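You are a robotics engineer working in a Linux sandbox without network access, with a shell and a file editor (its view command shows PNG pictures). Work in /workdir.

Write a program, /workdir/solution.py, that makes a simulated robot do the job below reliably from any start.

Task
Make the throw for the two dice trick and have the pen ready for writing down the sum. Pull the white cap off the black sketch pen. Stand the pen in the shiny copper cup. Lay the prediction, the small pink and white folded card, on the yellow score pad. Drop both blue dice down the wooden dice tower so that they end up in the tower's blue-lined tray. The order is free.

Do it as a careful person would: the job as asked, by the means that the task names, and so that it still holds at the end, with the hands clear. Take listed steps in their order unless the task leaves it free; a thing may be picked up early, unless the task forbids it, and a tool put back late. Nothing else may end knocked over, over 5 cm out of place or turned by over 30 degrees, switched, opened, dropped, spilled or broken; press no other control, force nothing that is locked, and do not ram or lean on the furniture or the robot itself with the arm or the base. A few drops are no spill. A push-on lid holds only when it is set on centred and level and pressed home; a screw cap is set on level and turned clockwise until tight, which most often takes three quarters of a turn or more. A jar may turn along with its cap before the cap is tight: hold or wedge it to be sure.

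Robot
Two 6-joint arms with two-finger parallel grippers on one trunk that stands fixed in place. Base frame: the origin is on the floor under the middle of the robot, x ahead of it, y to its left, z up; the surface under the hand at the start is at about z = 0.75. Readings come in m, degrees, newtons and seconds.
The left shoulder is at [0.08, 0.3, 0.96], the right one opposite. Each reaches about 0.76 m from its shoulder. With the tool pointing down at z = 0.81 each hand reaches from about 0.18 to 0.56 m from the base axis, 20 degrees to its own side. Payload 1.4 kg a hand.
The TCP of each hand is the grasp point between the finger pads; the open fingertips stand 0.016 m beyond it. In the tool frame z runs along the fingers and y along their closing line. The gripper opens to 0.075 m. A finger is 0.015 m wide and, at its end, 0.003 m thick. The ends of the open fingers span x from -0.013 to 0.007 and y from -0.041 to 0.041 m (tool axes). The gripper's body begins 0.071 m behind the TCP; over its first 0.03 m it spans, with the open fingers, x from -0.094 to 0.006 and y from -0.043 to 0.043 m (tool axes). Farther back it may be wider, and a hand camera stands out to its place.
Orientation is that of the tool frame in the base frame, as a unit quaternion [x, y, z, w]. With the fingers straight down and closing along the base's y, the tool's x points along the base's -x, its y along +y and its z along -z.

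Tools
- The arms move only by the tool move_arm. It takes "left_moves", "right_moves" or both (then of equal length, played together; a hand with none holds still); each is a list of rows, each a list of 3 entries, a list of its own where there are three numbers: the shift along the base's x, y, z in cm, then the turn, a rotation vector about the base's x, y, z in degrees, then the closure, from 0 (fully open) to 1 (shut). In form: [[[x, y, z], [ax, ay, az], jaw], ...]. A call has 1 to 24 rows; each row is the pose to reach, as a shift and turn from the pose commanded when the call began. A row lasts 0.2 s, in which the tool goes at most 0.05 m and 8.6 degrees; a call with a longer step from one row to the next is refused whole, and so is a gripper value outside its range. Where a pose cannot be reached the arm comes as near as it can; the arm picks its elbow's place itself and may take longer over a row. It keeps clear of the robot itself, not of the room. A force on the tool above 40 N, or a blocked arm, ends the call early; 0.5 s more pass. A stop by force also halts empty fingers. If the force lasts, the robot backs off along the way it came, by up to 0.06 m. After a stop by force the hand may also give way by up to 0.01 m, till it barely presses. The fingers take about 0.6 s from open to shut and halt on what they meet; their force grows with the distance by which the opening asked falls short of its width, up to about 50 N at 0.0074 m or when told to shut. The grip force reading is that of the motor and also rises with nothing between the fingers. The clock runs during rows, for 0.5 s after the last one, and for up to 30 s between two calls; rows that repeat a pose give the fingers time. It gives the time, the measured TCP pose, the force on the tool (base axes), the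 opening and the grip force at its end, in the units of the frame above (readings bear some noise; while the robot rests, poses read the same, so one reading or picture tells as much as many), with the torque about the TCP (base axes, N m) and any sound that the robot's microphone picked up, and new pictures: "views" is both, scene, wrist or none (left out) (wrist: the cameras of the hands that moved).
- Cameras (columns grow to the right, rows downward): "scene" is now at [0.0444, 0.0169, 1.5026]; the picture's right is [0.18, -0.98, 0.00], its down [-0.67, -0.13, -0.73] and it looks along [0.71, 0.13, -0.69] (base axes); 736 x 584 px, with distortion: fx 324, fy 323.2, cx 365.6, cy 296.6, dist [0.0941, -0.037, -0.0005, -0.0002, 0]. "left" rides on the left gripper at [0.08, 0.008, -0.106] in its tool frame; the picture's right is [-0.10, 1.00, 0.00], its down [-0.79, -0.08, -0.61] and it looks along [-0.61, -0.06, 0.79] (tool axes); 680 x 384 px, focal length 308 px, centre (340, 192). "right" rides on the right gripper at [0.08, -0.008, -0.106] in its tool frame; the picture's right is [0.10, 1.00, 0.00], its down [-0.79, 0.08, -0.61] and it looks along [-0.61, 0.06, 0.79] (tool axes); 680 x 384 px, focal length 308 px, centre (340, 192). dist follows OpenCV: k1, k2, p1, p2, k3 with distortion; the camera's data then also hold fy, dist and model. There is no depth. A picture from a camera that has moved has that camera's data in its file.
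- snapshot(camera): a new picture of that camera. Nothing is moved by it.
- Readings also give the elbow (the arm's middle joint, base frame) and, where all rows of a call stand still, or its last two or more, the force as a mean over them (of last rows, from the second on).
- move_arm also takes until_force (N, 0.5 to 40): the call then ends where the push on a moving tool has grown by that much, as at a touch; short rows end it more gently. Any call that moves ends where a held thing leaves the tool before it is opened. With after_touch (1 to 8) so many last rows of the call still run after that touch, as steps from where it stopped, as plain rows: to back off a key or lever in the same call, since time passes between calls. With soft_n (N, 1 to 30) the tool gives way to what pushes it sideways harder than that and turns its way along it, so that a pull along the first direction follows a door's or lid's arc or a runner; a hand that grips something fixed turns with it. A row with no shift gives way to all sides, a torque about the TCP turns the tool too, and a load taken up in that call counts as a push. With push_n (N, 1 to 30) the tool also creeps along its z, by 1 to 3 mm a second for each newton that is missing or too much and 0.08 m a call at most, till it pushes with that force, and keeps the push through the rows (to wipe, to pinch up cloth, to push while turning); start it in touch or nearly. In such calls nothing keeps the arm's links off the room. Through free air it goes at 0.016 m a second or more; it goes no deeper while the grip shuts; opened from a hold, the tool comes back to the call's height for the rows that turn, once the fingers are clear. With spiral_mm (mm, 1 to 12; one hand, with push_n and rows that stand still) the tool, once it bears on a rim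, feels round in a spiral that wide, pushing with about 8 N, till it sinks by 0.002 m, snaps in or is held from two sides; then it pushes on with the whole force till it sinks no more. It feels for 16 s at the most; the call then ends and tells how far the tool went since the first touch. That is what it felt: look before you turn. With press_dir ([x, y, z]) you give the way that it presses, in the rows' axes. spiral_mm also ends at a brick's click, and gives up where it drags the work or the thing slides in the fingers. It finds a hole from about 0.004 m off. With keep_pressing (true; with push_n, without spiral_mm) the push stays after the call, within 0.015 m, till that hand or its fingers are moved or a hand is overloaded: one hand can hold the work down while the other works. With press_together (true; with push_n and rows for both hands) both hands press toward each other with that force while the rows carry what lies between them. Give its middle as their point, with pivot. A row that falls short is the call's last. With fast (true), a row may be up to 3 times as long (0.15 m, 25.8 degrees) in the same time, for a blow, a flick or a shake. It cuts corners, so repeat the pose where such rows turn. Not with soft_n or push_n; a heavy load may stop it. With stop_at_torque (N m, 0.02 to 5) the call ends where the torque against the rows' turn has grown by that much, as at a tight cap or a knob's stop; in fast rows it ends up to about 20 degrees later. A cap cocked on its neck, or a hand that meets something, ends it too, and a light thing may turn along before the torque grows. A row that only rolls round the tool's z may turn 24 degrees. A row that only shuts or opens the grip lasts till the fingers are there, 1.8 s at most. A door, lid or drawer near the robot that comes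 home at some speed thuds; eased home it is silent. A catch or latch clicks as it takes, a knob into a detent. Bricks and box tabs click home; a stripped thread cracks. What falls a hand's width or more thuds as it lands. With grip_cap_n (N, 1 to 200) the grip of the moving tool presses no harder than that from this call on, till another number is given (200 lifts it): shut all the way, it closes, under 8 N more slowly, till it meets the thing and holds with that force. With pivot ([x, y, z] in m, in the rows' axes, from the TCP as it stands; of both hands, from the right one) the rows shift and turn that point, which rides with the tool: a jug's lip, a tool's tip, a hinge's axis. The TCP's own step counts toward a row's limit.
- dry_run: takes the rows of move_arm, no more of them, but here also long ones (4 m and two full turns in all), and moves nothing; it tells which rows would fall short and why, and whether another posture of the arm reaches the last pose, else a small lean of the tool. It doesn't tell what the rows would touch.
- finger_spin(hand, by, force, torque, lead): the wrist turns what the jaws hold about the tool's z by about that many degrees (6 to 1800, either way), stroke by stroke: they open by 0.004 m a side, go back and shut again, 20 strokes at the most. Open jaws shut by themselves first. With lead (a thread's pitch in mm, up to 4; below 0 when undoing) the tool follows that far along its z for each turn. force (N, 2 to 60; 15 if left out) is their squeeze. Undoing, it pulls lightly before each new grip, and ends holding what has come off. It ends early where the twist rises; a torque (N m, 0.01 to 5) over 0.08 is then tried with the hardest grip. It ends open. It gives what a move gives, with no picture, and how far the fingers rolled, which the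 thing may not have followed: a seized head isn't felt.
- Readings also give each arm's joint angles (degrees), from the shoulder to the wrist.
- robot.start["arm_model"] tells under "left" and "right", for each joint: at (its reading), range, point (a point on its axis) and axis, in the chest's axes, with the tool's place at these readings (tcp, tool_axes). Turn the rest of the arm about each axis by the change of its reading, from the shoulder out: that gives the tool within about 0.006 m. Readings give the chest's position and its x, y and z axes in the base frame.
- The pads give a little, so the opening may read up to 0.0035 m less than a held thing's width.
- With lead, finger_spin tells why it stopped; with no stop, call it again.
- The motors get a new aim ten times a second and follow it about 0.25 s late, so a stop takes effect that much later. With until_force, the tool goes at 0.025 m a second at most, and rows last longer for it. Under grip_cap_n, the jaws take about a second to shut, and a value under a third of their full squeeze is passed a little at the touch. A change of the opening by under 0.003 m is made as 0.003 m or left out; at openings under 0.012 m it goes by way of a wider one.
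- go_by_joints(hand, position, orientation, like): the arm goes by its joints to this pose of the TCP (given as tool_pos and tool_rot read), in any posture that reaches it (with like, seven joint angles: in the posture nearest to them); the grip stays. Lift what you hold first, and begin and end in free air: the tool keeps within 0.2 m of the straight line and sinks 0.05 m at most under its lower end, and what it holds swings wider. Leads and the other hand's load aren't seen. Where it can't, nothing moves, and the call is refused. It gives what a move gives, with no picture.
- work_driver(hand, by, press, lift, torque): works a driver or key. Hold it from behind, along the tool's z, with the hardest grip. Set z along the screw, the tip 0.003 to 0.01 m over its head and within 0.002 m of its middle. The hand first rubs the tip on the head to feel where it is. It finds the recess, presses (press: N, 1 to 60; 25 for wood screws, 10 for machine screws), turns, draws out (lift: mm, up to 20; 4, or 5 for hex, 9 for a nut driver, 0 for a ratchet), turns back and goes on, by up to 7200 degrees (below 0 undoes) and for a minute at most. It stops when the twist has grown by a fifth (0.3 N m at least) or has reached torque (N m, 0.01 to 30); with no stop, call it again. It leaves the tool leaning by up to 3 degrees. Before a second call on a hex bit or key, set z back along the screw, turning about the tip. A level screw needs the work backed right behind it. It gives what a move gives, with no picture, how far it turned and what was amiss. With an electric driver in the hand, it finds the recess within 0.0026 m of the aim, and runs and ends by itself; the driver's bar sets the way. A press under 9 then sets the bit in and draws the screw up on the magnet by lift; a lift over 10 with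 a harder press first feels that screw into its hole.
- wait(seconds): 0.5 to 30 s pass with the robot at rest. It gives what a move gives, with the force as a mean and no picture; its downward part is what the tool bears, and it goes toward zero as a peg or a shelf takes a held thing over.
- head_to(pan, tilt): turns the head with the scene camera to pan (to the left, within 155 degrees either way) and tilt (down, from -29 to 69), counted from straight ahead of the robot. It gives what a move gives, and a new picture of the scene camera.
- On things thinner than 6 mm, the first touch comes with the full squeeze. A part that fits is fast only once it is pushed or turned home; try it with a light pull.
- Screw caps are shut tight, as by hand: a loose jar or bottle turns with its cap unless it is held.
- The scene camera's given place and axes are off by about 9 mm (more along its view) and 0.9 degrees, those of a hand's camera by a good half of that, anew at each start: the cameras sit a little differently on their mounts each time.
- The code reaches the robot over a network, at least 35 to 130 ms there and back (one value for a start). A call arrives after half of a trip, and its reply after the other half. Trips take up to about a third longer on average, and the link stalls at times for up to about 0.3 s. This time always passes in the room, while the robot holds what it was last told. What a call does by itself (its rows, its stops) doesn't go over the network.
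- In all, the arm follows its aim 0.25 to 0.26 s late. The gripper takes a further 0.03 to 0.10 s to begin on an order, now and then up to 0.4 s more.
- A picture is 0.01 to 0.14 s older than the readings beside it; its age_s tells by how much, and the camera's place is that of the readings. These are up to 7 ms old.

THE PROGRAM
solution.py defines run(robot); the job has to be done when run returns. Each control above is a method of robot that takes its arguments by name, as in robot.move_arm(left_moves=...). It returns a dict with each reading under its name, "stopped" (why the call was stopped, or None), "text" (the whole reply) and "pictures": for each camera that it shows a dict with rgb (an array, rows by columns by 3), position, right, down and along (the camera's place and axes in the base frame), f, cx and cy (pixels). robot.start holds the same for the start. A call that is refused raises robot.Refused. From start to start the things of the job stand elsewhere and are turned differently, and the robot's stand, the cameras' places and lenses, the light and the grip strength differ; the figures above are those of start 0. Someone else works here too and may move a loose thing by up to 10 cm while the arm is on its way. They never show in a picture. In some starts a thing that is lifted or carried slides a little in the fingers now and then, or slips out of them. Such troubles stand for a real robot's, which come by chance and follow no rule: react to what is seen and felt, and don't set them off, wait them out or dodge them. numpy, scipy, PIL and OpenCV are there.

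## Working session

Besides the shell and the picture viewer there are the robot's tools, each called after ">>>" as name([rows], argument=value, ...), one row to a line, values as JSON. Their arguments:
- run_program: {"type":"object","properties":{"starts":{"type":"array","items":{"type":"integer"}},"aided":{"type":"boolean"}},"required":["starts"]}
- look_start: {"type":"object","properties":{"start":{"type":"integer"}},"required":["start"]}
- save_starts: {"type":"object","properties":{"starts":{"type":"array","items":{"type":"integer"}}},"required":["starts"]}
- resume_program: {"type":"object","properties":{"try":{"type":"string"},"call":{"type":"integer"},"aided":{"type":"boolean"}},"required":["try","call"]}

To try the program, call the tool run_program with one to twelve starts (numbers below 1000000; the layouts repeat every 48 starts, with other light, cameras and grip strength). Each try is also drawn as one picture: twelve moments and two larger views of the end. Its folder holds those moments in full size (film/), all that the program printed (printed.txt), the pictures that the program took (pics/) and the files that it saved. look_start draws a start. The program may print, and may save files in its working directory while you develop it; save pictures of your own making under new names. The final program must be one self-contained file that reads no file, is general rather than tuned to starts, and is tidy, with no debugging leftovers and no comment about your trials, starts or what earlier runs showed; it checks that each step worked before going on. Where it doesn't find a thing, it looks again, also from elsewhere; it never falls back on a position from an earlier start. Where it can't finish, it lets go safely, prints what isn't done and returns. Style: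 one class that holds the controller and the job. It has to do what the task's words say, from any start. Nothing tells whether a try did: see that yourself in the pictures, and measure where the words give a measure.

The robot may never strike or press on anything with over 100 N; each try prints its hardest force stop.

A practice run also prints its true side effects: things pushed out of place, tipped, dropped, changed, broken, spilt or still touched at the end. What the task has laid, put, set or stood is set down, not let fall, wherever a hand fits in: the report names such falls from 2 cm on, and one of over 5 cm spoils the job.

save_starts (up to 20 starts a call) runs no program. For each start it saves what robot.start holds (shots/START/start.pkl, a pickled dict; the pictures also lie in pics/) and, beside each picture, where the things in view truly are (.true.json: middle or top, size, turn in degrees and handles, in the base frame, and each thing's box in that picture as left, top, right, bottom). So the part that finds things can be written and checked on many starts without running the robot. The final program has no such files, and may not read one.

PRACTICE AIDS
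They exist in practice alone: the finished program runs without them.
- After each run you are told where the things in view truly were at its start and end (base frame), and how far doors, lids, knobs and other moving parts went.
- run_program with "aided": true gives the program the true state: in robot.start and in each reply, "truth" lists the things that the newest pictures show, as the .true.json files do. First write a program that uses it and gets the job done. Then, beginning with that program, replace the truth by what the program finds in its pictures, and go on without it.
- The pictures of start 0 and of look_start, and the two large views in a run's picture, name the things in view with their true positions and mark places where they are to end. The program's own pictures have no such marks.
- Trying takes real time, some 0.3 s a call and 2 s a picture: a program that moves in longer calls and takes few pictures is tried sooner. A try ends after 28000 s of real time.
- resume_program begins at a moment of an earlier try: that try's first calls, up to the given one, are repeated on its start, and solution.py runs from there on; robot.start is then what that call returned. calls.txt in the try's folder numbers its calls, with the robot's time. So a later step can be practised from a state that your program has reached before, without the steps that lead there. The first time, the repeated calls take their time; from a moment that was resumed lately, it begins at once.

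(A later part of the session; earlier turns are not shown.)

```bash
cd /workdir && sed -n 850,1290p solution.py
```

```text
            matches = match_patches(table_pattern(view, 0.42), table_pattern(self.backdrop), reach)
            seen, known = agreeing_matches(*matches, tolerance)
            self.errors = before
            if not len(seen):
                continue
            lines = {hand: (seen - view["at"]) @ view["axes"].T,
                     "scene": (known - self.backdrop["at"]) @ self.backdrop["axes"].T}
            noise = np.sqrt(len(seen) / 10) * (0.0007 + 0.004 * np.linalg.norm(seen - view["at"], axis=1))[:, None]

            def misfit():
                ends = [onto_level(camera["at"], lines[name] @ camera["axes"], TABLE)
                        for name in lines for camera in [self.camera(name)]]
                return ((ends[0] - ends[1])[:, :2] / noise).ravel()

            certainty = self.refine(hand, misfit)
        if len(seen) and length(np.r_[self.certainty @ (self.errors - before), self.play[hand] / JOINT_PLAY]) < 7:
            self.certainty = certainty
        else:
            self.errors, self.play[hand] = before, np.zeros(6)
        view.update(self.camera(hand))

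    def prepare(self):
        """Clears the head's sight of the table and calibrates the cameras and arms against one another."""
        for hand in HANDS:
            self.drive(hand, [solve(hand, np.array([0.27, 0.3 * SIDE[hand], 0.93]), tool_axes(0)), PARKED])
        self.reading = self.robot.head_to(pan=0, tilt=55)
        self.backdrop = make_view(self.reading["pictures"]["scene"], 2)
        self.given_head = self.backdrop["at"], self.backdrop["axes"]
        self.table = table_points(self.backdrop)
        parked, self.reading = self.reading, self.robot.start
        views = {hand: [self.hand_view(hand)] for hand in HANDS}
        self.reading = parked
        self.survey()
        for hand in HANDS:
            for point in ((0.45, 0.0), (0.65, 0.12 * SIDE[hand])):
                if self.go_to_see(hand, lying(point, 0)[0]):
                    views[hand].append(self.look(hand))
            self.calibrate_mount(hand, views[hand])
        self.backdrop.update(self.camera("scene"))
        self.table = table_points(self.backdrop)

    # ------------------------------------------------------------------------ seeing

    def mask_robot(self, view, own=None):
        """Leaves only that part of a view valid which shows the table, or things in front of it."""
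        view["valid"] = paint(np.zeros_like(view["valid"]), view, [self.table], 1)
        for hand in HANDS:
            fingers = [placed(self.pose(hand), solid) for solid in finger_solids(self.opening(hand))]
            paint(view["valid"], view, fingers + ([] if hand == own else arm_solids(hand, self.joints(hand))), 0, 5)
        return view

    def hand_view(self, hand, calibrate=True):
        """The latest picture of a hand's camera, with its true pose."""
        view = self.mask_robot({**make_view(self.reading["pictures"][hand]), **self.camera(hand)}, hand)
        if calibrate:
            self.register(hand, view)
        return self.mask_robot(view, hand)

    def look(self, hand, calibrate=True):
        self.send(hand, [self.aim[hand]] * 2, views="wrist")
        return self.hand_view(hand, calibrate)

    def look_ahead(self):
        picture = self.robot.snapshot(camera="scene")["pictures"]["scene"]
        return self.mask_robot({**make_view(picture, 2), **self.camera("scene")})

    def in_hand(self, hand):
        return chain(self.pose(hand), undo(self.held[hand][1]))

    def without_others(self, name, views):
        """The views with every other known thing blanked out; the pad only where it could be mistaken for this one."""
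        things = {**self.places, **{held[0]: self.in_hand(hand) for hand, held in self.held.items()}}
        spared = (name, "pad") if kind_of(name).shade in ("blue", "pale", "copper", "wood") else (name,)
        solids = [solid for other, place in things.items() if other not in spared for solid in body_of(other, place)]
        return [{**view, "valid": paint(view["valid"].copy(), view, solids, 0, 5)} for view in views]

    def note(self, name, place):
        """Keeps a thing's place; what the head saw there is no unknown clutter."""
        self.places[name] = place
        self.backdrop.update(self.camera("scene"))
        shadow = paint(np.zeros_like(self.backdrop["valid"]), self.backdrop, body_of(name, place), 1, 16)
        self.clutter &= to_map(self.backdrop, shadow) == 0

    def locate(self, name, views, turns=(0,)):
        """Finds a thing in views, near its last place and `turns` from it if it has one; tells whether it did."""
        views, last = self.without_others(name, views), self.places.get(name)
        region = self.table_top if name in DICE else self.work_area if name in TARGETS else self.within_reach
        if last is None:
            fits = find(name, views, region, 4)
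        else:
            middle = middle_of(name, last)
            nearby = find(name, views, region & (map_range(middle) < 0.15), 2)
            fits = [(quality - 0.1, place) for quality, place in nearby]
            fits.append(fit_place(name, views, middle, heading_of(last[1][:, 0]) + np.array(turns)))
        fits = [(quality - 0.08 * sum(kind is kind_of(name) and length(point - middle_of(name, place)) < 0.03
                                      for kind, point in self.doubts), place) for quality, place in fits]
        quality, place = max(fits, key=first, default=(0, None))
        if quality <= kind_of(name).least:
            return False
        if self.is_on_pad(name, place):
            place = fit_place(name, views, middle_of(name, place), [heading_of(place[1][:, 0])], TABLE + PAD_HEIGHT)[1]
        if last is not None and len(turns) == 1 and kind_of(name).shade == "thin":
            place = without_slide(name, place, last)
        self.note(name, place)
        return True

    def is_on_pad(self, name, place):
        if name in ("tower", "pad") or "pad" not in self.places:
            return False
        return bool((np.abs(placed(undo(self.places["pad"]), middle_of(name, place))[:2]) < PAD.max(axis=0)[:2]).all())

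    def touching(self, name, place):
        """What the hand may come close to when it takes a thing."""
        return [name, "pad"] if self.is_on_pad(name, place) else [name]

    def survey(self):
        """Finds all things afresh with the arms out of the way; what the head can't see keeps its place."""
        for hand in HANDS:
            self.park(hand)
        view, known, self.places = self.look_ahead(), self.places, {}
        bare, seen = to_map(view, bare_table(view)) > 0.5, to_map(view, view["valid"]) > 0.5
        taken = cv2.morphologyEx(np.uint8(seen & ~bare), cv2.MORPH_OPEN, np.ones((3, 3))) > 0
        self.room = map_distance(taken | ~seen)
        self.table_top = map_distance(~seen) > 0.012
        self.work_area = (map_distance(~seen) > 0.02) & (map_range(np.array([0.35, 0.0])) < 0.57)
        self.within_reach = self.work_area & (np.minimum(*(map_range(arm_base(hand)) for hand in HANDS)) < 0.72)
        self.clutter = cv2.morphologyEx(cv2.morphologyEx(np.uint8(taken), cv2.MORPH_CLOSE, np.ones((9, 9))),
                                        cv2.MORPH_OPEN, np.ones((7, 7))) > 0
        for name in (*TARGETS, *DICE, *(["pen"] if self.capped else ["barrel", "cap"]), "card"):
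            if not self.locate(name, [view]) and name in known:
                is_double = name in DICE and any(length(known[name][0] - at) < 0.03 for at, _ in self.places.values())
                if not is_double and share_seen(name, known[name], self.without_others(name, [view])) < 0.6:
                    self.note(name, known[name])
        return view

    def go_to_see(self, hand, point):
        """Brings a hand's camera to where it has a clear sight of a point, if there is such a place."""
        solids = [solid for solid in self.obstacles() if solid_distance(solid, point[None])[0] > 0]
        options = []
        for swing, tilt, distance in product(range(-75, 76, 25), (-15, 0, 15, 30), (0.26, 0.32, 0.4)):
            heading = bearing_from(hand, point) + swing
            axes = tool_axes(heading, tilt)
            camera = point - distance * axes @ SIGHT
            position = camera - axes @ self.mount(hand)[0]
            hidden = any(solid_distance(solid, np.linspace(point, camera, 12)[1:]).min() < 0.012 for solid in solids)
            if position[2] > TABLE + CUP_HEIGHT + 0.03:
                glare = max(np.sin(np.radians(heading)), 0) * (tilt + 25) / 30
                options.append((8 * distance + abs(tilt) / 30 + abs(swing) / 90 + glare + 3 * hidden, (position, axes)))
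        pose = self.easiest(hand, options, self.clearance_test(hand, spare=0.02), 0.0)[1]
        if pose is not None:
            self.travel(hand, pose)
        return pose is not None

    def is_faint(self, name, views, sharpness, least):
        """Tells whether a thing's place is well in sight and yet doesn't look like it."""
        place, views = self.places[name], self.without_others(name, views)
        return share_seen(name, place, views) > 0.5 and likeness(name, place, views, sharpness) < least

    def glance(self, hand, name, calibrate=True):
        """Looks at a thing with a hand and the head, and renews the place of any other that has been moved."""
        views = [self.look(hand, calibrate), self.look_ahead()]
        for other in list(self.places):
            if other != name and self.is_faint(other, views, sharpness=2, least=0.3):
                self.locate(other, views)
        return views

    def watch(self, hand, name, calibrate=True):
        """Renews the place of a thing that a hand is going for; raises where it is plainly gone."""
        views = self.glance(hand, name, calibrate)
        if not self.locate(name, views) and self.is_faint(name, views, sharpness=0, least=0.18):
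            self.doubt(name)

    def doubt(self, name):
        self.doubts.append((kind_of(name), middle_of(name, self.places.pop(name))))
        raise RuntimeError(f"the {name} is not where it was seen")

    def has_stayed(self, hand, name):
        """A last look from close by: tells whether a thing is still where the hand is going for it."""
        before = self.places[name]
        self.watch(hand, name, calibrate=False)
        after = self.places[name]
        shift = length(middle_of(name, after) - middle_of(name, before))
        turn = abs(wrap(heading_of(after[1][:, 0]) - heading_of(before[1][:, 0]), 180))
        if shift > (0.02 if name == "tower" else 0.015) or (turn > 25 and name in ("card", "pen", "barrel")):
            return False
        self.places[name] = before
        return True

    def need(self, *names):
        """Searches with the hands' cameras for things that the head doesn't find."""
        for spot in [point for _, point in self.doubts[-1:]] + SEARCH_SPOTS:
            missing, hand = [name for name in names if name not in self.places], hands_by_range(spot)[0]
            if not missing:
                return
            if self.go_to_see(hand, spot):
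                view = self.look(hand)
                for name in missing:
                    self.locate(name, [view])
        for name in names:
            if name not in self.places:
                self.setbacks += MOST_SETBACKS // 2
                raise RuntimeError(f"the {name} is nowhere to be seen")

    # ------------------------------------------------------------------------ motion

    def obstacles(self, without=()):
        solids = [solid for name, place in self.places.items() if name not in without for solid in bounds(name, place)]
        if "cup" in self.places and self.delivered["cup"] and "left" not in self.held:
            solids.append((placed(self.places["cup"], 0.1 * UP), np.eye(3), 0.02 * UP, 0.055))
        return solids

    def clearance_test(self, hand, opening=None, load=None, without=(), low=False, partner=False, spare=0.0):
        """A function of the joint angles that tells how far the arm and its load are from everything else.

        With `low` the fingertips and the load may touch the table; `spare` is taken off the distance.
        """
        if load is None:
            load = load_spheres(*self.held[hand]) if hand in self.held else NO_LOAD
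        on_hand = np.vstack([hand_spheres(self.opening(hand) if opening is None else opening, self.mount(hand)), load])
        allowed = 0.03 * low * ((np.hypot(on_hand[:, 0], on_hand[:, 2]) < 0.016) | (on_hand[:, 3] < 0.0015))
        solids, clutter = self.obstacles(without) + TRUNK, map_distance(self.clutter)
        other = OTHER[hand]
        beside = arm_spheres(other, self.joints(other), hand_spheres(self.opening(other), self.mount(other)))

        def clearance(joints):
            spheres = arm_spheres(hand, joints, on_hand)
            centres, heights = spheres[:, :3], spheres[:, 2] - TABLE
            gaps = [solid_distance(solid, centres) - MARGIN for solid in solids]
            gaps.append(np.hypot(clutter[map_cells(centres)], np.maximum(heights - CLUTTER_HEIGHT, 0)))
            gaps.append(heights + np.pad(allowed, (0, len(spheres) - len(allowed))))
            if partner:
                gaps.append((cdist(centres, beside[:, :3]) - beside[:, 3]).min(axis=1))
            return float((np.min(gaps, axis=0) - spheres[:, 3]).min()) - spare

        return clearance

    def easiest(self, hand, options, clearance, rise=HOVER):
        """Of (cost, pose) options, the one that the hand takes most easily from above, with its cost."""
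        best = np.inf, None
        varied = [(cost + self.random.uniform(0, 0.4 * self.setbacks), pose) for cost, pose in options]
        for cost, pose in sorted(varied, key=first):
            if cost < best[0]:
                best = min(best, (cost + hardship(hand, pose, clearance, rise), pose), key=first)
        return best

    def route(self, hand, goal, growth):
        """Joint waypoints from here to a goal that keep clear of everything, or None.

        Near its ends the route may be as tight as they are; from there the gap has to widen at a rate of `growth`.
        """
        start, clearance = self.joints(hand), self.clearance_test(hand, partner=True)
        ends = [(forward(hand, joints), clearance(joints)) for joints in (start, goal)]

        def is_free(joints):
            position = forward(hand, joints)[0]
            need = min(gap - 0.003 + growth * length(position - pose[0]) for pose, gap in ends)
            return clearance(joints) > min(need, 0.03)

        nodes = [start, goal]
        for ((position, axes), _), rise, back in product(ends, (0.04, 0.1), (0.0, 0.05, 0.12)):
            nodes.append(solve(hand, position + rise * UP - back * axes[:, 2], axes))
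        for extra in (0, 40, 150):
            for _ in range(extra):
                bearing, out, height, tilt, roll = self.random.uniform([-80, 0.2, 0.9, 0, -90],
                                                                       [50, 0.55, 1.15, 80, 90])
                bearing *= -SIDE[hand]
                position = np.r_[(arm_base(hand) + out * rot_z(bearing)[:, 0])[:2], height]
                nodes.append(solve(hand, position, tool_axes(bearing, tilt, roll * (1 - tilt / 90))))
            nodes = nodes[:2] + [joints for joints in nodes[2:] if joints is not None and is_free(joints)]
            costs, checked = cdist(nodes * JOINT_SWEEP, nodes * JOINT_SWEEP) + 0.02, set()
            while np.isfinite((search := dijkstra(costs, indices=1, return_predecessors=True))[0][0]):
                order = [0]
                while order[-1] != 1:
                    order.append(search[1][order[-1]])
                for i, j in zip(order, order[1:]):
                    if (i, j) not in checked:
                        steps = np.linspace(nodes[i], nodes[j], int(costs[i, j] / 0.012) + 2)[1:-1]
                        if not all(map(is_free, self.random.permutation(steps))):
                            costs[i, j] = costs[j, i] = 0
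                            break
                        checked.add((i, j))
                else:
                    return [nodes[i] for i in order[1:]]
        return None

    def send(self, hand, aims, **options):
        """One call of the robot, with a row for each set of joint aims; returns why it ended early, if it did."""
        position, axes = forward(hand, self.aim[hand])
        rows = [[(100 * (to - position)).tolist(), turn_between(axes, turned).tolist(), self.closure[hand]]
                for to, turned in (forward(hand, aim) for aim in aims)]
        self.reading = self.robot.move_arm(**{hand + "_moves": rows}, **options)
        stopped = self.reading["stopped"] or ("out of reach" if "out of reach" in self.reading["text"] else None)
        self.aim[hand] = self.read_joints(hand) if stopped else aims[-1]
        return stopped

    def anchor(self, hand):
        """Commands the pose that a hand is in: a call that ended early leaves the commanded pose in doubt."""
        joints, reading = self.read_joints(hand), self.reading
        with suppress(self.robot.Refused):
            self.reading = self.robot.go_by_joints(hand=hand, position=reading[hand + "_tool_pos"],
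                                                   orientation=reading[hand + "_tool_rot"],
                                                   like=reading[hand + "_joint angles"])
            self.aim[hand] = joints

    def drive(self, hand, waypoints, pace=1.0, **options):
        """Follows true joint waypoints, with a lead against friction; returns why it was stopped, if it was."""
        path, aims, way = [self.read_joints(hand)], [self.aim[hand]], np.zeros(6)
        for joints in waypoints:
            joints = joints - self.offsets(hand, joints)
            count = int(np.abs(joints - path[-1]).max() / 1.5) + 1
            moving = np.abs(joints - path[-1]) > 0.04
            way = np.where(moving, np.sign(joints - path[-1]), way)
            lead = np.where(moving, way * JOINT_FRICTION, aims[-1] - path[-1])
            path += list(np.linspace(path[-1], joints, count + 1)[1:])
            aims += [joints + lead for joints in path[-count:]]
        poses = [forward(hand, aim) for aim in aims]
        efforts = np.cumsum([0] + [max(length(b[0] - a[0]) / 0.04, length(turn_between(a[1], b[1])) / 7.5,
                                       np.abs(step).max() / 7.0, 1e-6) / pace
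                                   for a, b, step in zip(poses, poses[1:], np.diff(aims, axis=0))])
        left = np.r_[0, 0.02, 0.1, 0.35, np.arange(0.9, efforts[-1])]
        stations = efforts[-1] - left[left < efforts[-1]][::-1]
        rows = np.stack([np.interp(stations, efforts, column) for column in np.transpose(aims)], axis=1)
        for part in np.array_split(rows, (len(rows) + 23) // 24):
            if stopped := self.send(hand, part, **options):
                return stopped
        return None

    def follow(self, hand, waypoints, pace=1.0):
        if stopped := self.drive(hand, waypoints, pace):
            raise RuntimeError(f"the {hand} arm was stopped: {stopped}")

    def glide(self, hand, pose, pace=0.5, settle=False):
        """Moves the TCP straight to a pose; with `settle`, corrects what friction leaves of the way."""
        position, axes = self.pose(hand)
        turn = turn_between(axes, pose[1])
        shares = np.linspace(0, 1, int(length(pose[0] - position) / 0.015) + 2)[1:]
        waypoints = [inverse(hand, position + share * (pose[0] - position), rot_vector(share * turn) @ axes)
                     for share in shares]
        if any(joints is None for joints in waypoints):
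            raise RuntimeError(f"the {hand} arm can't reach")
        self.follow(hand, waypoints, pace)
        for _ in range(2 * settle):
            if length(self.pose(hand)[0] - pose[0]) > 0.0018:
                self.follow(hand, waypoints[-1:], pace)

    def cross(self, hand, goal):
        """Goes to joint angles by a free route."""
        waypoints = self.route(hand, goal, 0.25) or self.route(hand, goal, 0.05)
        if waypoints is None:
            raise RuntimeError(f"the {hand} arm finds no free way")
        self.play[hand] = np.zeros(6)
        self.follow(hand, waypoints)

    def park(self, hand):
        if np.abs(self.joints(hand) - PARKED).max() > 8:
            self.cross(hand, PARKED)

    def travel(self, hand, pose):
        """Goes to a pose of the TCP; the other arm makes room unless it holds something."""
        other = OTHER[hand]
        if other not in self.held:
            self.park(other)
        goal = solve(hand, *pose)
        if goal is None:
            raise RuntimeError(f"the {hand} arm can't reach")
        self.cross(hand, goal)

    def grip(self, hand, opening):
        """Opens or shuts the fingers and returns the opening that they reach."""
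        self.closure[hand] = float(np.clip(1 - opening / FULL_OPENING, 0, 1))
        self.send(hand, [self.aim[hand]] * 2)
        return self.opening(hand)

    # ------------------------------------------------------------------------ picking and placing

    def plan_pick(self, name, place, grasps, onward, hands=HANDS):
        """The hand and grasp that take a thing most easily and suit what follows, or None."""
        options, without, spare = [], self.touching(name, place), -min(0.002 * self.setbacks, MARGIN)
        for hand in hands:
            clearance = self.clearance_test(hand, opening_for(name), NO_LOAD, without, low=True, spare=spare)
            options += [(cost + self.random.uniform(0, 0.4 * self.setbacks) +
                         hardship(hand, chain(place, grasp), clearance, HOVER), hand, grasp) for cost, grasp in grasps]
        lowest, plan = np.inf, None
        for cost, hand, grasp in sorted(options, key=first):
            if cost < lowest and (total := cost + onward(hand, grasp)[0]) < lowest:
                lowest, plan = total, (hand, grasp)
        return plan

    def inspect(self, name):
        """Takes a close look at a thing and returns the views; the hand's alone decides where the two disagree."""
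        point, turns = middle_of(name, self.places[name]), range(0, kind_of(name).period, 90)
        for hand in hands_by_range(point):
            if self.go_to_see(hand, point):
                views = self.glance(hand, name)
                if not (self.locate(name, views, turns) or self.locate(name, views[:1], turns)):
                    self.doubt(name)
                return views
        return []

    def confirm(self, target, point, view, test):
        """Tells whether a test holds for the head's view or, failing that, for a close look at a point of a target."""
        if target not in self.places:
            return False
        if test(view):
            return True
        point = placed(self.places[target], point)
        for hand in hands_by_range(point):
            if self.go_to_see(hand, point):
                view = self.look(hand)
                self.locate(target, [view])
                if test(view):
                    return True
        return False

    def close_on(self, hand, name, pose):
        """Comes down the last bit onto a pose, shuts the fingers and checks what they hold."""
        self.glide(hand, pose, 0.25)
        least, most = HELD_WIDTHS[name.split()[-1]]
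        if not least <= self.grip(hand, 0.0) <= most:
            self.grip(hand, opening_for(name))
            self.glide(hand, raised(pose, HOVER))
            raise RuntimeError(f"the {hand} hand missed the {name}")

    def pick_up(self, name, grasps, hand, grasp):
        """Takes a thing by a planned grasp, or by one close to it that suits what the hand sees from above."""
        planned = chain(self.places[name], grasp)
        self.grip(hand, opening_for(name))
        self.travel(hand, raised(planned, HOVER))
        self.watch(hand, name)
        place = self.places[name]
        poses = [(cost, chain(place, other)) for cost, other in grasps if abs(other[1][2, 2] - grasp[1][2, 2]) < 0.01]
        options = [(cost + turn / 15, pose) for cost, pose in poses
                   if (turn := length(turn_between(planned[1], pose[1]))) < 25 and length(pose[0] - planned[0]) < 0.025]
        clearance = self.clearance_test(hand, without=self.touching(name, place), low=True, spare=-MARGIN)
        pose = self.easiest(hand, options, clearance, 0.03)[1]
        if pose is None:
            raise RuntimeError(f"the {name} has been moved")
        self.glide(hand, raised(pose, 0.04))
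        self.glide(hand, raised(pose, 0.015), settle=True)
        if not self.has_stayed(hand, name):
            raise RuntimeError(f"the {name} has been moved")
```

```bash
cd /workdir && sed -n 1290,1703p solution.py
```

```text
            raise RuntimeError(f"the {name} has been moved")
        self.close_on(hand, name, pose)
        self.held[hand] = name, chain(undo(self.places.pop(name)), pose)
        self.glide(hand, raised(pose, HOVER))

    def check_hold(self, hand):
        """The name of what a hand holds; raises where it has slipped out."""
        if not self.holds(hand):
            raise RuntimeError(f"the {self.held[hand][0]} has slipped out of the {hand} hand")
        return self.held[hand][0]

    def plan_put(self, hand, name, grasp, places, without=()):
        """Of (cost, place) options for a held thing, the easiest: its cost and the pose of the TCP."""
        clearance = self.clearance_test(hand, opening_for(name), load_spheres(name, grasp), [name, *without], low=True,
                                        partner=OTHER[hand] in self.held)
        return self.easiest(hand, [(cost, chain(place, grasp)) for cost, place in places], clearance)

    def release(self, hand, pose, rise=HOVER, opening=None):
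        """Lowers the held thing till the TCP has a pose, lets go of it and backs off upward."""
        self.glide(hand, pose, 0.25)
        name = self.check_hold(hand)
        self.places[name] = self.in_hand(hand)
        del self.held[hand]
        self.grip(hand, opening or opening_for(name))
        self.glide(hand, raised(pose, rise))

    def free_places(self, name, near, headings):
        """Costs and places on the bare table for a thing, the nearer to a point the cheaper."""
        size = np.ptp(np.vstack(kind_of(name).body), axis=0).max() / 2
        spots = map_points(np.argwhere((self.room > size + 0.025)[::12, ::12]) * 12)
        spots = sorted(spots, key=lambda spot: length(spot[:2] - near[:2]))[:60]
        return [(12 * length(spot[:2] - near[:2]) + ramp(self.room[map_cells(spot)][0], size + 0.07, size),
                 lying(spot - rot_z(heading) @ kind_of(name).mark.mean(axis=0), heading))
                for spot in spots for heading in headings]

    def set_down(self, hand, places):
        """Sets the held thing down at the easiest of (cost, place) options, as low as the hand can get."""
        poses = (self.plan_put(hand, *self.held[hand], [(cost, raised(place, rise)) for cost, place in places])[1]
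                 for rise in (0.001, 0.004, 0.01, 0.018))
        pose = next((pose for pose in poses if pose is not None), None)
        if pose is None:
            raise RuntimeError(f"the {hand} hand finds no room for the {self.held[hand][0]}")
        self.travel(hand, raised(pose, HOVER))
        self.look(hand)
        self.glide(hand, raised(pose, 0.015), settle=True)
        self.release(hand, pose)

    def shift(self, name, grasps, headings, is_handy):
        """Moves a thing to a free place from where the job can be done with it."""
        places = []
        for cost, place in sorted(self.free_places(name, np.array([0.4, 0.0]), headings), key=first)[:150]:
            if len(places) < 12 and is_handy(place):
                places.append((cost, place))
        plan = self.plan_pick(name, self.places[name], grasps,
                              lambda hand, grasp: self.plan_put(hand, name, grasp, places))
        if plan is not None:
            self.pick_up(name, grasps, *plan)
            self.set_down(plan[0], places)
        return plan is not None

    def bring_to(self, hand, target, plan, rise=HOVER):
        """Carries the held thing over a target, which a look from there confirms; returns the pose to release it."""
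        for _ in range(4):
            pose, before = plan()[1], middle_of(target, self.places[target])
            if pose is None:
                break
            self.travel(hand, raised(pose, rise))
            self.watch(hand, target)
            moved = middle_of(target, self.places[target]) - before
            if length(moved) < 0.015:
                pose = pose[0] + moved, pose[1]
                self.glide(hand, raised(pose, rise), settle=True)
                self.glide(hand, raised(pose, 0.012), settle=True)
                if self.has_stayed(hand, target):
                    return pose
                self.glide(hand, raised(pose, rise))
                raise RuntimeError(f"the {target} has moved")
        raise RuntimeError(f"the {hand} hand can't get to the {target}")

    # ------------------------------------------------------------------------ the dice

    def plan_drop(self, hand):
        """The die is let go close over the top baffle's end or, at the limit of reach, a little nearer the arm."""
        tower, options = self.places["tower"], []
        middle = placed(tower, np.array([0.0, SHAFT_MIDDLE, BAFFLE_END[2]]))
        bearing = bearing_from(hand, middle)
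        spots = ((0, placed(tower, BAFFLE_END)), (4, middle - 0.015 * rot_z(bearing)[:, 0]))
        for (cost, spot), fall, swing, tilt in product(spots, FALLS, range(-40, 41, 10), range(20, 91, 5)):
            axes = tool_axes(bearing + swing, tilt)
            cost += 250 * (fall - FALLS[0]) + abs(swing) / 40 + abs(tilt - 40) / 40
            options.append((cost, (spot + fall * UP - axes @ PINCH, axes)))
        return self.easiest(hand, options, self.clearance_test(hand, DROP_OPENING, NO_LOAD, spare=0.003))

    def plan_guard(self, hand, partner=False):
        """Where a hand, on its side, best covers the tray's far end, so that a lively die doesn't jump out."""
        if self.setbacks >= MOST_SETBACKS // 2:
            return np.inf, None
        options = []
        for shift in product(np.linspace(-0.045, 0.045, 7), np.linspace(-0.075, 0.03, 8), (-0.009, 0.0, 0.005)):
            point = placed(self.places["tower"], OVER_TRAY + shift)
            for swing, roll in product(range(-45, 46, 15), (90, -90)):
                axes = tool_axes(bearing_from(hand, point) + swing, 75, roll)
                cost = 100 * np.hypot(1.5 * shift[0], shift[1]) + 150 * shift[2] + abs(swing) / 60
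                options.append((cost, (point - axes @ PALM, axes)))
        clearance = self.clearance_test(hand, DROP_OPENING, NO_LOAD, partner=partner, spare=-0.001)
        return self.easiest(hand, options, clearance, 0.04)

    def plan_rake(self, hand, name, stroke):
        top = placed(self.places[name], DIE * UP)
        clearance = self.clearance_test(hand, 0.0, without=[name], low=True)
        options = []
        for swing, tilt, roll in product(range(-50, 51, 10), range(47, 75, 3), (90, -90)):
            heading = bearing_from(hand, top) + swing
            axes = tool_axes(heading, tilt, roll)
            pose = top + rot_z(heading) @ RAKE_TIP - axes @ FINGERTIP.mean(axis=0), axes
            cost = tilt / 30 + abs(swing) / 20 + hardship(hand, drawn_back(pose, stroke), clearance, 0.04)
            options.append((cost, pose))
        return self.easiest(hand, options, clearance, 0.03)

    def rake(self, name):
        """Draws a die that is out of reach nearer, with the shut fingers on its top."""
        top = placed(self.places[name], DIE * UP)
        plans = [(cost - 50 * stroke, pose, hand, stroke) for hand, stroke in product(HANDS, STROKES)
                 for cost, pose in [self.plan_rake(hand, name, stroke)]]
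        _, pose, hand, stroke = min(plans, key=first)
        if pose is None:
            raise RuntimeError(f"no hand reaches the {name}")
        self.grip(hand, 0.0)
        self.travel(hand, raised(pose, 0.03))
        self.watch(hand, name)
        moved = placed(self.places[name], DIE * UP) - top
        if length(moved) > 0.015:
            raise RuntimeError(f"the {name} has been moved")
        start = pose[0] + moved, pose[1]
        end = drawn_back(start, stroke)
        self.glide(hand, raised(start, 0.018), settle=True)
        for station in (start, end, raised(end, 0.04)):
            self.glide(hand, station, 0.25)

    def drop_die(self, hand):
        """Lets the held die fall down the tower, while the other hand guards the tray if it reaches there."""
        pose, other = self.bring_to(hand, "tower", lambda: self.plan_drop(hand)), OTHER[hand]
        name = self.check_hold(hand)
        self.delivered["tower"] += 1
        guard = self.plan_guard(other, partner=True)[1]
        if guard is not None:
            self.grip(other, DROP_OPENING)
            self.travel(other, raised(guard, 0.03))
            self.glide(other, guard, settle=True)
        self.release(hand, pose, opening=DROP_OPENING)
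        del self.places[name]
        if guard is not None:
            self.glide(other, raised(guard, 0.04))

    def throw_die(self):
        self.need("tower")
        if not any(name in self.places for name in DICE):
            self.need(DICE[0])
        name = min((name for name in DICE if name in self.places), key=lambda name: self.places[name][0][0])
        self.inspect(name)
        costs = {hand: self.plan_drop(hand)[0] + 2 * min(self.plan_guard(OTHER[hand])[0], UNGUARDED) for hand in HANDS}
        for hands in ([hand for hand in HANDS if costs[hand] < min(costs.values()) + 6], HANDS):

            def plan(place):
                return self.plan_pick(name, place, DIE_GRASPS, lambda hand, _: (costs[hand], None), hands)

            if (found := plan(self.places[name])) is not None:
                self.pick_up(name, DIE_GRASPS, *found)
                return self.drop_die(found[0])
            if self.shift(name, DIE_GRASPS, range(0, 360, 30), plan):
                return
        self.rake(name)

    def count_dice(self, view):
        """How many dice a view shows in the tray."""
        up_to_ramp = np.vstack([LINING, LINING + [0.0, 0.02, 0.0]])
        tray = paint(np.zeros_like(view["valid"]), view, [placed(self.places["tower"], up_to_ramp)], 1, 6)
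        view = {**view, "valid": view["valid"] * tray * (colour(view, "blue") > 0.5)}
        for count in range(len(DICE)):
            quality, place = max(find("throw", [view], self.work_area, 2), key=first, default=(0, None))
            if quality < KINDS["throw"].least:
                return count
            paint(view["valid"], view, body_of("throw", place), 0, 3)
        return len(DICE)

    def dice_are_thrown(self, view):
        return (self.delivered["tower"] >= len(DICE) and not any(name in self.places for name in DICE) and
                self.confirm("tower", LINING.mean(axis=0), view, lambda view: self.count_dice(view) == len(DICE)))

    # ------------------------------------------------------------------------ the card

    def plan_laying(self, hand, grasp):
        pad = self.places["pad"][0]
        inward = rot_z(bearing_from(hand, pad))[:, 0]
        level = TABLE + PAD_HEIGHT + 0.002
        places = [(80 * short, lying(pad - short * inward, heading, level))
                  for short in (0.0, 0.01, 0.02) for heading in range(0, 360, 15)]
        return self.plan_put(hand, "card", grasp, places, ["pad"])

    def lay_card(self):
        self.need("pad", "card")
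        self.inspect("card")

        def plan(place):
            return self.plan_pick("card", place, CARD_GRASPS, self.plan_laying)

        if (found := plan(self.places["card"])) is None:
            if not self.shift("card", CARD_GRASPS, range(0, 360, 45), plan):
                raise RuntimeError("no hand can take the card")
            return
        hand = found[0]
        self.pick_up("card", CARD_GRASPS, *found)
        self.release(hand, self.bring_to(hand, "pad", lambda: self.plan_laying(hand, self.held[hand][1])))
        self.delivered["pad"] += 1

    def share_covered(self, view):
        """The share of the pad's middle that doesn't have the yellow of its paper."""
        middle = placed(self.places["pad"], block(np.array(PAD_HALF) - 0.014, PAD_HEIGHT, PAD_HEIGHT))
        middle = paint(np.zeros_like(view["valid"]), view, [middle], 1) * view["valid"] > 0
        if middle.sum() < 100:
            return 0.0
        yellow, light = (view["warm"] - view["red"])[middle], view["light"][middle]
        return float(((yellow < np.median(yellow) - 0.1) | ((yellow < 0.1) & (light < 0.88 * np.median(light)))).mean())

    def card_is_laid(self, view):
        return (self.delivered["pad"] > 0 and
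                self.confirm("pad", PAD_HEIGHT * UP, view, lambda view: self.share_covered(view) > 0.08))

    # ------------------------------------------------------------------------ the pen

    def plan_meeting(self, name, grasp):
        """Where the right hand best holds the pen out to the left one: the cost and the pose of its TCP."""
        clearance = self.clearance_test("left", opening_for(name), NO_LOAD, [name])
        pulled = CAP_GRASP[0] + [PULLS[0], 0, 0], CAP_GRASP[1]
        options = []
        for x, y, height, heading in product((0.33, 0.37, 0.41), (-0.08, -0.03), (0.05, 0.085, 0.12), (90, 70, 110)):
            place = lying((x, y), heading, TABLE + height)
            cost = 20 * height + abs(heading - 90) / 40 + 10 * abs(x - 0.37)
            cost += ramp(self.room[map_cells(place[0])][0], 0.08, 0)
            cost += sum(hardship("left", chain(place, other), clearance, 0.04) for other in (pulled, TIP_GRASP))
            options.append((cost, chain(place, grasp)))
        clearance = self.clearance_test("right", 0.01, load_spheres(name, grasp), [name])
        return self.easiest("right", options, clearance, 0.04)

    def take_from_right(self, name, grasp):
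        """The left hand grips a part of the pen that the right one holds out."""
        self.grip("left", opening_for(name))
        self.travel("left", raised(chain(self.in_hand("right"), grasp), 0.04))
        self.look("left")
        pose = chain(self.in_hand("right"), grasp)
        self.glide("left", raised(pose, 0.015), settle=True)
        self.close_on("left", name, pose)
        return pose

    def pull_cap(self, home):
        """The left hand pulls the cap off the pen in the right one and sets it down near a point."""
        position, axes = self.take_from_right("cap", CAP_GRASP)
        along = self.in_hand("right")[1][:, 0]

        def are_apart():
            return (self.pose("left")[0] - chain(self.in_hand("right"), CAP_GRASP)[0]) @ along > CAP_LENGTH + 0.01

        self.capped = False
        self.held = {"left": ("cap", chain(undo(CAP_SEAT), CAP_GRASP)), "right": ("barrel", self.held["right"][1])}
        for pull in PULLS:
            if all(map(self.holds, HANDS)) and not are_apart():
                with suppress(RuntimeError):
                    self.glide("left", (position + pull * along, axes), 0.2)
        if not self.holds("right"):
            self.held["left"] = "pen", CAP_GRASP
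        elif not are_apart():
            del self.held["left"]
        if not (all(map(self.holds, HANDS)) and are_apart()):
            raise RuntimeError("the cap hasn't come off in the hand")
        self.set_down("left", self.free_places("cap", home, range(0, 360, 20)))

    def find_pen(self):
        """Takes a close look at the pen, sees whether it wears its cap and returns its name."""
        name = "pen" if self.capped else "barrel"
        self.need("cup", name)
        views = self.inspect(name)
        if views and not self.capped:
            place = self.places[name]
            place = fit_place("pen", views, middle_of(name, place), heading_of(place[1][:, 0]) + np.array([0, 180]))[1]
            if likeness("cap", chain(place, CAP_SEAT), views) > 0.4:
                self.capped, name = True, "pen"
                self.places = {other: self.places[other] for other in self.places if other not in ("barrel", "cap")}
                self.note(name, place)
        return name

    def plan_standing(self, grasp):
        floor = placed(self.places["cup"], (CUP_FLOOR + 0.008) * UP)
        options = [(abs(lean) / 10, chain((floor - CAP_RADIUS * axes[:, 2], axes), grasp))
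                   for heading, lean in product(range(0, 360, 20), (0, 8, -8))
                   for axes in [rot_z(heading) @ rot_y(lean - 90)]]
        return self.easiest("left", options, self.clearance_test("left", 0.02, NO_LOAD), CUP_HEIGHT + 0.015)

    def stand_pen(self):
        name = self.find_pen()
        home = placed(self.places[name], CAP_ON.mean(axis=0))

        def plan(place):
            return self.plan_pick(name, place, BUTT_GRASPS, lambda *_: (0.0, None), ["right"])

        if (found := plan(self.places[name])) is None:
            if not self.shift(name, PEN_GRASPS, (90, 60), plan):
                raise RuntimeError("no hand can take the pen")
            return
        self.pick_up(name, BUTT_GRASPS, *found)
        pose = self.plan_meeting(*self.held["right"])[1]
        if pose is None:
            raise RuntimeError("the hands have no room to meet")
        self.travel("right", pose)
        self.look("right")
        if self.capped:
            self.pull_cap(home)
        self.take_from_right("barrel", TIP_GRASP)
        self.held = {"left": ("barrel", TIP_GRASP)}
        self.grip("right", opening_for("barrel"))
        position, axes = self.pose("right")
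        self.glide("right", (position - 0.07 * self.in_hand("left")[1][:, 0] + 0.04 * UP, axes))
        rise = CUP_HEIGHT + 0.015
        self.release("left", self.bring_to("left", "cup", lambda: self.plan_standing(TIP_GRASP), rise), rise)
        del self.places["barrel"]
        self.delivered["cup"] += 1

    def standing_likeness(self, view):
        """How well a line, greyer than the copper or darker than the table, fits a pen that stands in the cup."""
        cup = self.places["cup"]
        rim = project(view, placed(cup, ring(CUP_RIM, CUP_HEIGHT))).astype(np.int32)
        valid = cv2.polylines(view["valid"].copy(), [rim], True, 0, 8)
        weights = np.dstack([valid, paint(0.5 * valid, view, body_of("cup", cup), 0, 3)])
        image = np.dstack([view["red"], np.log(view["light"])])

        def fit(heading, out, lean):
            along = (rot_z(heading) @ rot_y(lean))[:, 2]
            at_rim = placed(cup, CUP_HEIGHT * UP) + out * rot_z(heading)[:, 0]
            across = np.cross(along, at_rim - view["at"]) / length(at_rim - view["at"])
            if length(across) < 0.4:
                return 0.0
            line = at_rim + np.outer(np.linspace(-0.05, 0.035, 24), along)
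            aside = 2.2 * PEN_RADIUS * across / length(across)
            middle, *sides = (sample(image, project(view, points)) for points in (line, line + aside, line - aside))
            depth = (np.minimum(*sides) - middle) * sample(weights, project(view, line))
            return float(ramp(depth.max(axis=1), 0.1, 0.25).mean())

        stances = [(0.002, 0), (0.006, 0), (0.012, 0)] + [(CUP_RIM - PEN_RADIUS, lean) for lean in (14, 24, 34)]
        rough = sorted(product(range(0, 360, 6), stances), key=lambda option: -fit(option[0], *option[1]))
        return max(climb(lambda stance: fit(*stance), (heading, *stance), (3, 0.002, 3), 2)[0]
                   for heading, stance in rough[:3])

    def pen_is_stood(self, view):
        return (self.delivered["cup"] > 0 and
                self.confirm("cup", CUP_HEIGHT * UP, view, lambda view: self.standing_likeness(view) > 0.5))

    # ------------------------------------------------------------------------ the job

    def clear_up(self):
        """Frees the hands from wherever a step was broken off, and sets down what they hold."""
        self.reading = self.robot.wait(seconds=1.0)
        self.held = {hand: held for hand, held in self.held.items() if self.holds(hand)}
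        for hand in HANDS:
            if hand not in self.held and self.closure[hand] > 0.9:
                self.grip(hand, 0.04)
            pose = self.pose(hand)
            if pose[0][2] < TABLE + HOVER + 0.02 and solve(hand, *raised(pose, 0.04)) is not None:
                self.glide(hand, raised(pose, 0.04))
            self.anchor(hand)
        for hand, (name, _) in list(self.held.items()):
            self.set_down(hand, self.free_places(name, np.array([0.42, 0.05 * SIDE[hand]]), range(0, 360, 30)))

    def attempt(self, action):
        """Tells whether an action ran to its end; where it didn't, says why."""
        try:
            action()
        except Exception as trouble:
            print("Setback:", trouble)
            self.setbacks += 1
            return False
        return True

    def recover(self):
        if not any(self.attempt(self.clear_up) for _ in range(3)):
            for hand in list(self.held):
                del self.held[hand]
                self.grip(hand, FULL_OPENING)

    def advance(self):
        """Checks the parts of the job in turn and works on the first open one that isn't given up."""
        view = self.survey()
        for part, (is_done, step) in self.parts.items():
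            self.part, self.setbacks = part, self.past_setbacks[part]
            self.done[part] = is_done(view)
            if not self.done[part] and self.setbacks < MOST_SETBACKS:
                return step()
        self.part = None

    def run(self):
        if not self.attempt(self.prepare):
            self.recover()
        for _ in range(MOST_STEPS):
            if not self.attempt(self.advance):
                self.recover()
            elif self.part is None:
                break
            self.past_setbacks[self.part] = self.setbacks
        for hand in HANDS:
            self.attempt(lambda: self.park(hand))
        for part in self.parts:
            print("Done:" if self.done.get(part) else "NOT done:", part)


def run(robot):
    DiceTrick(robot).run()
```

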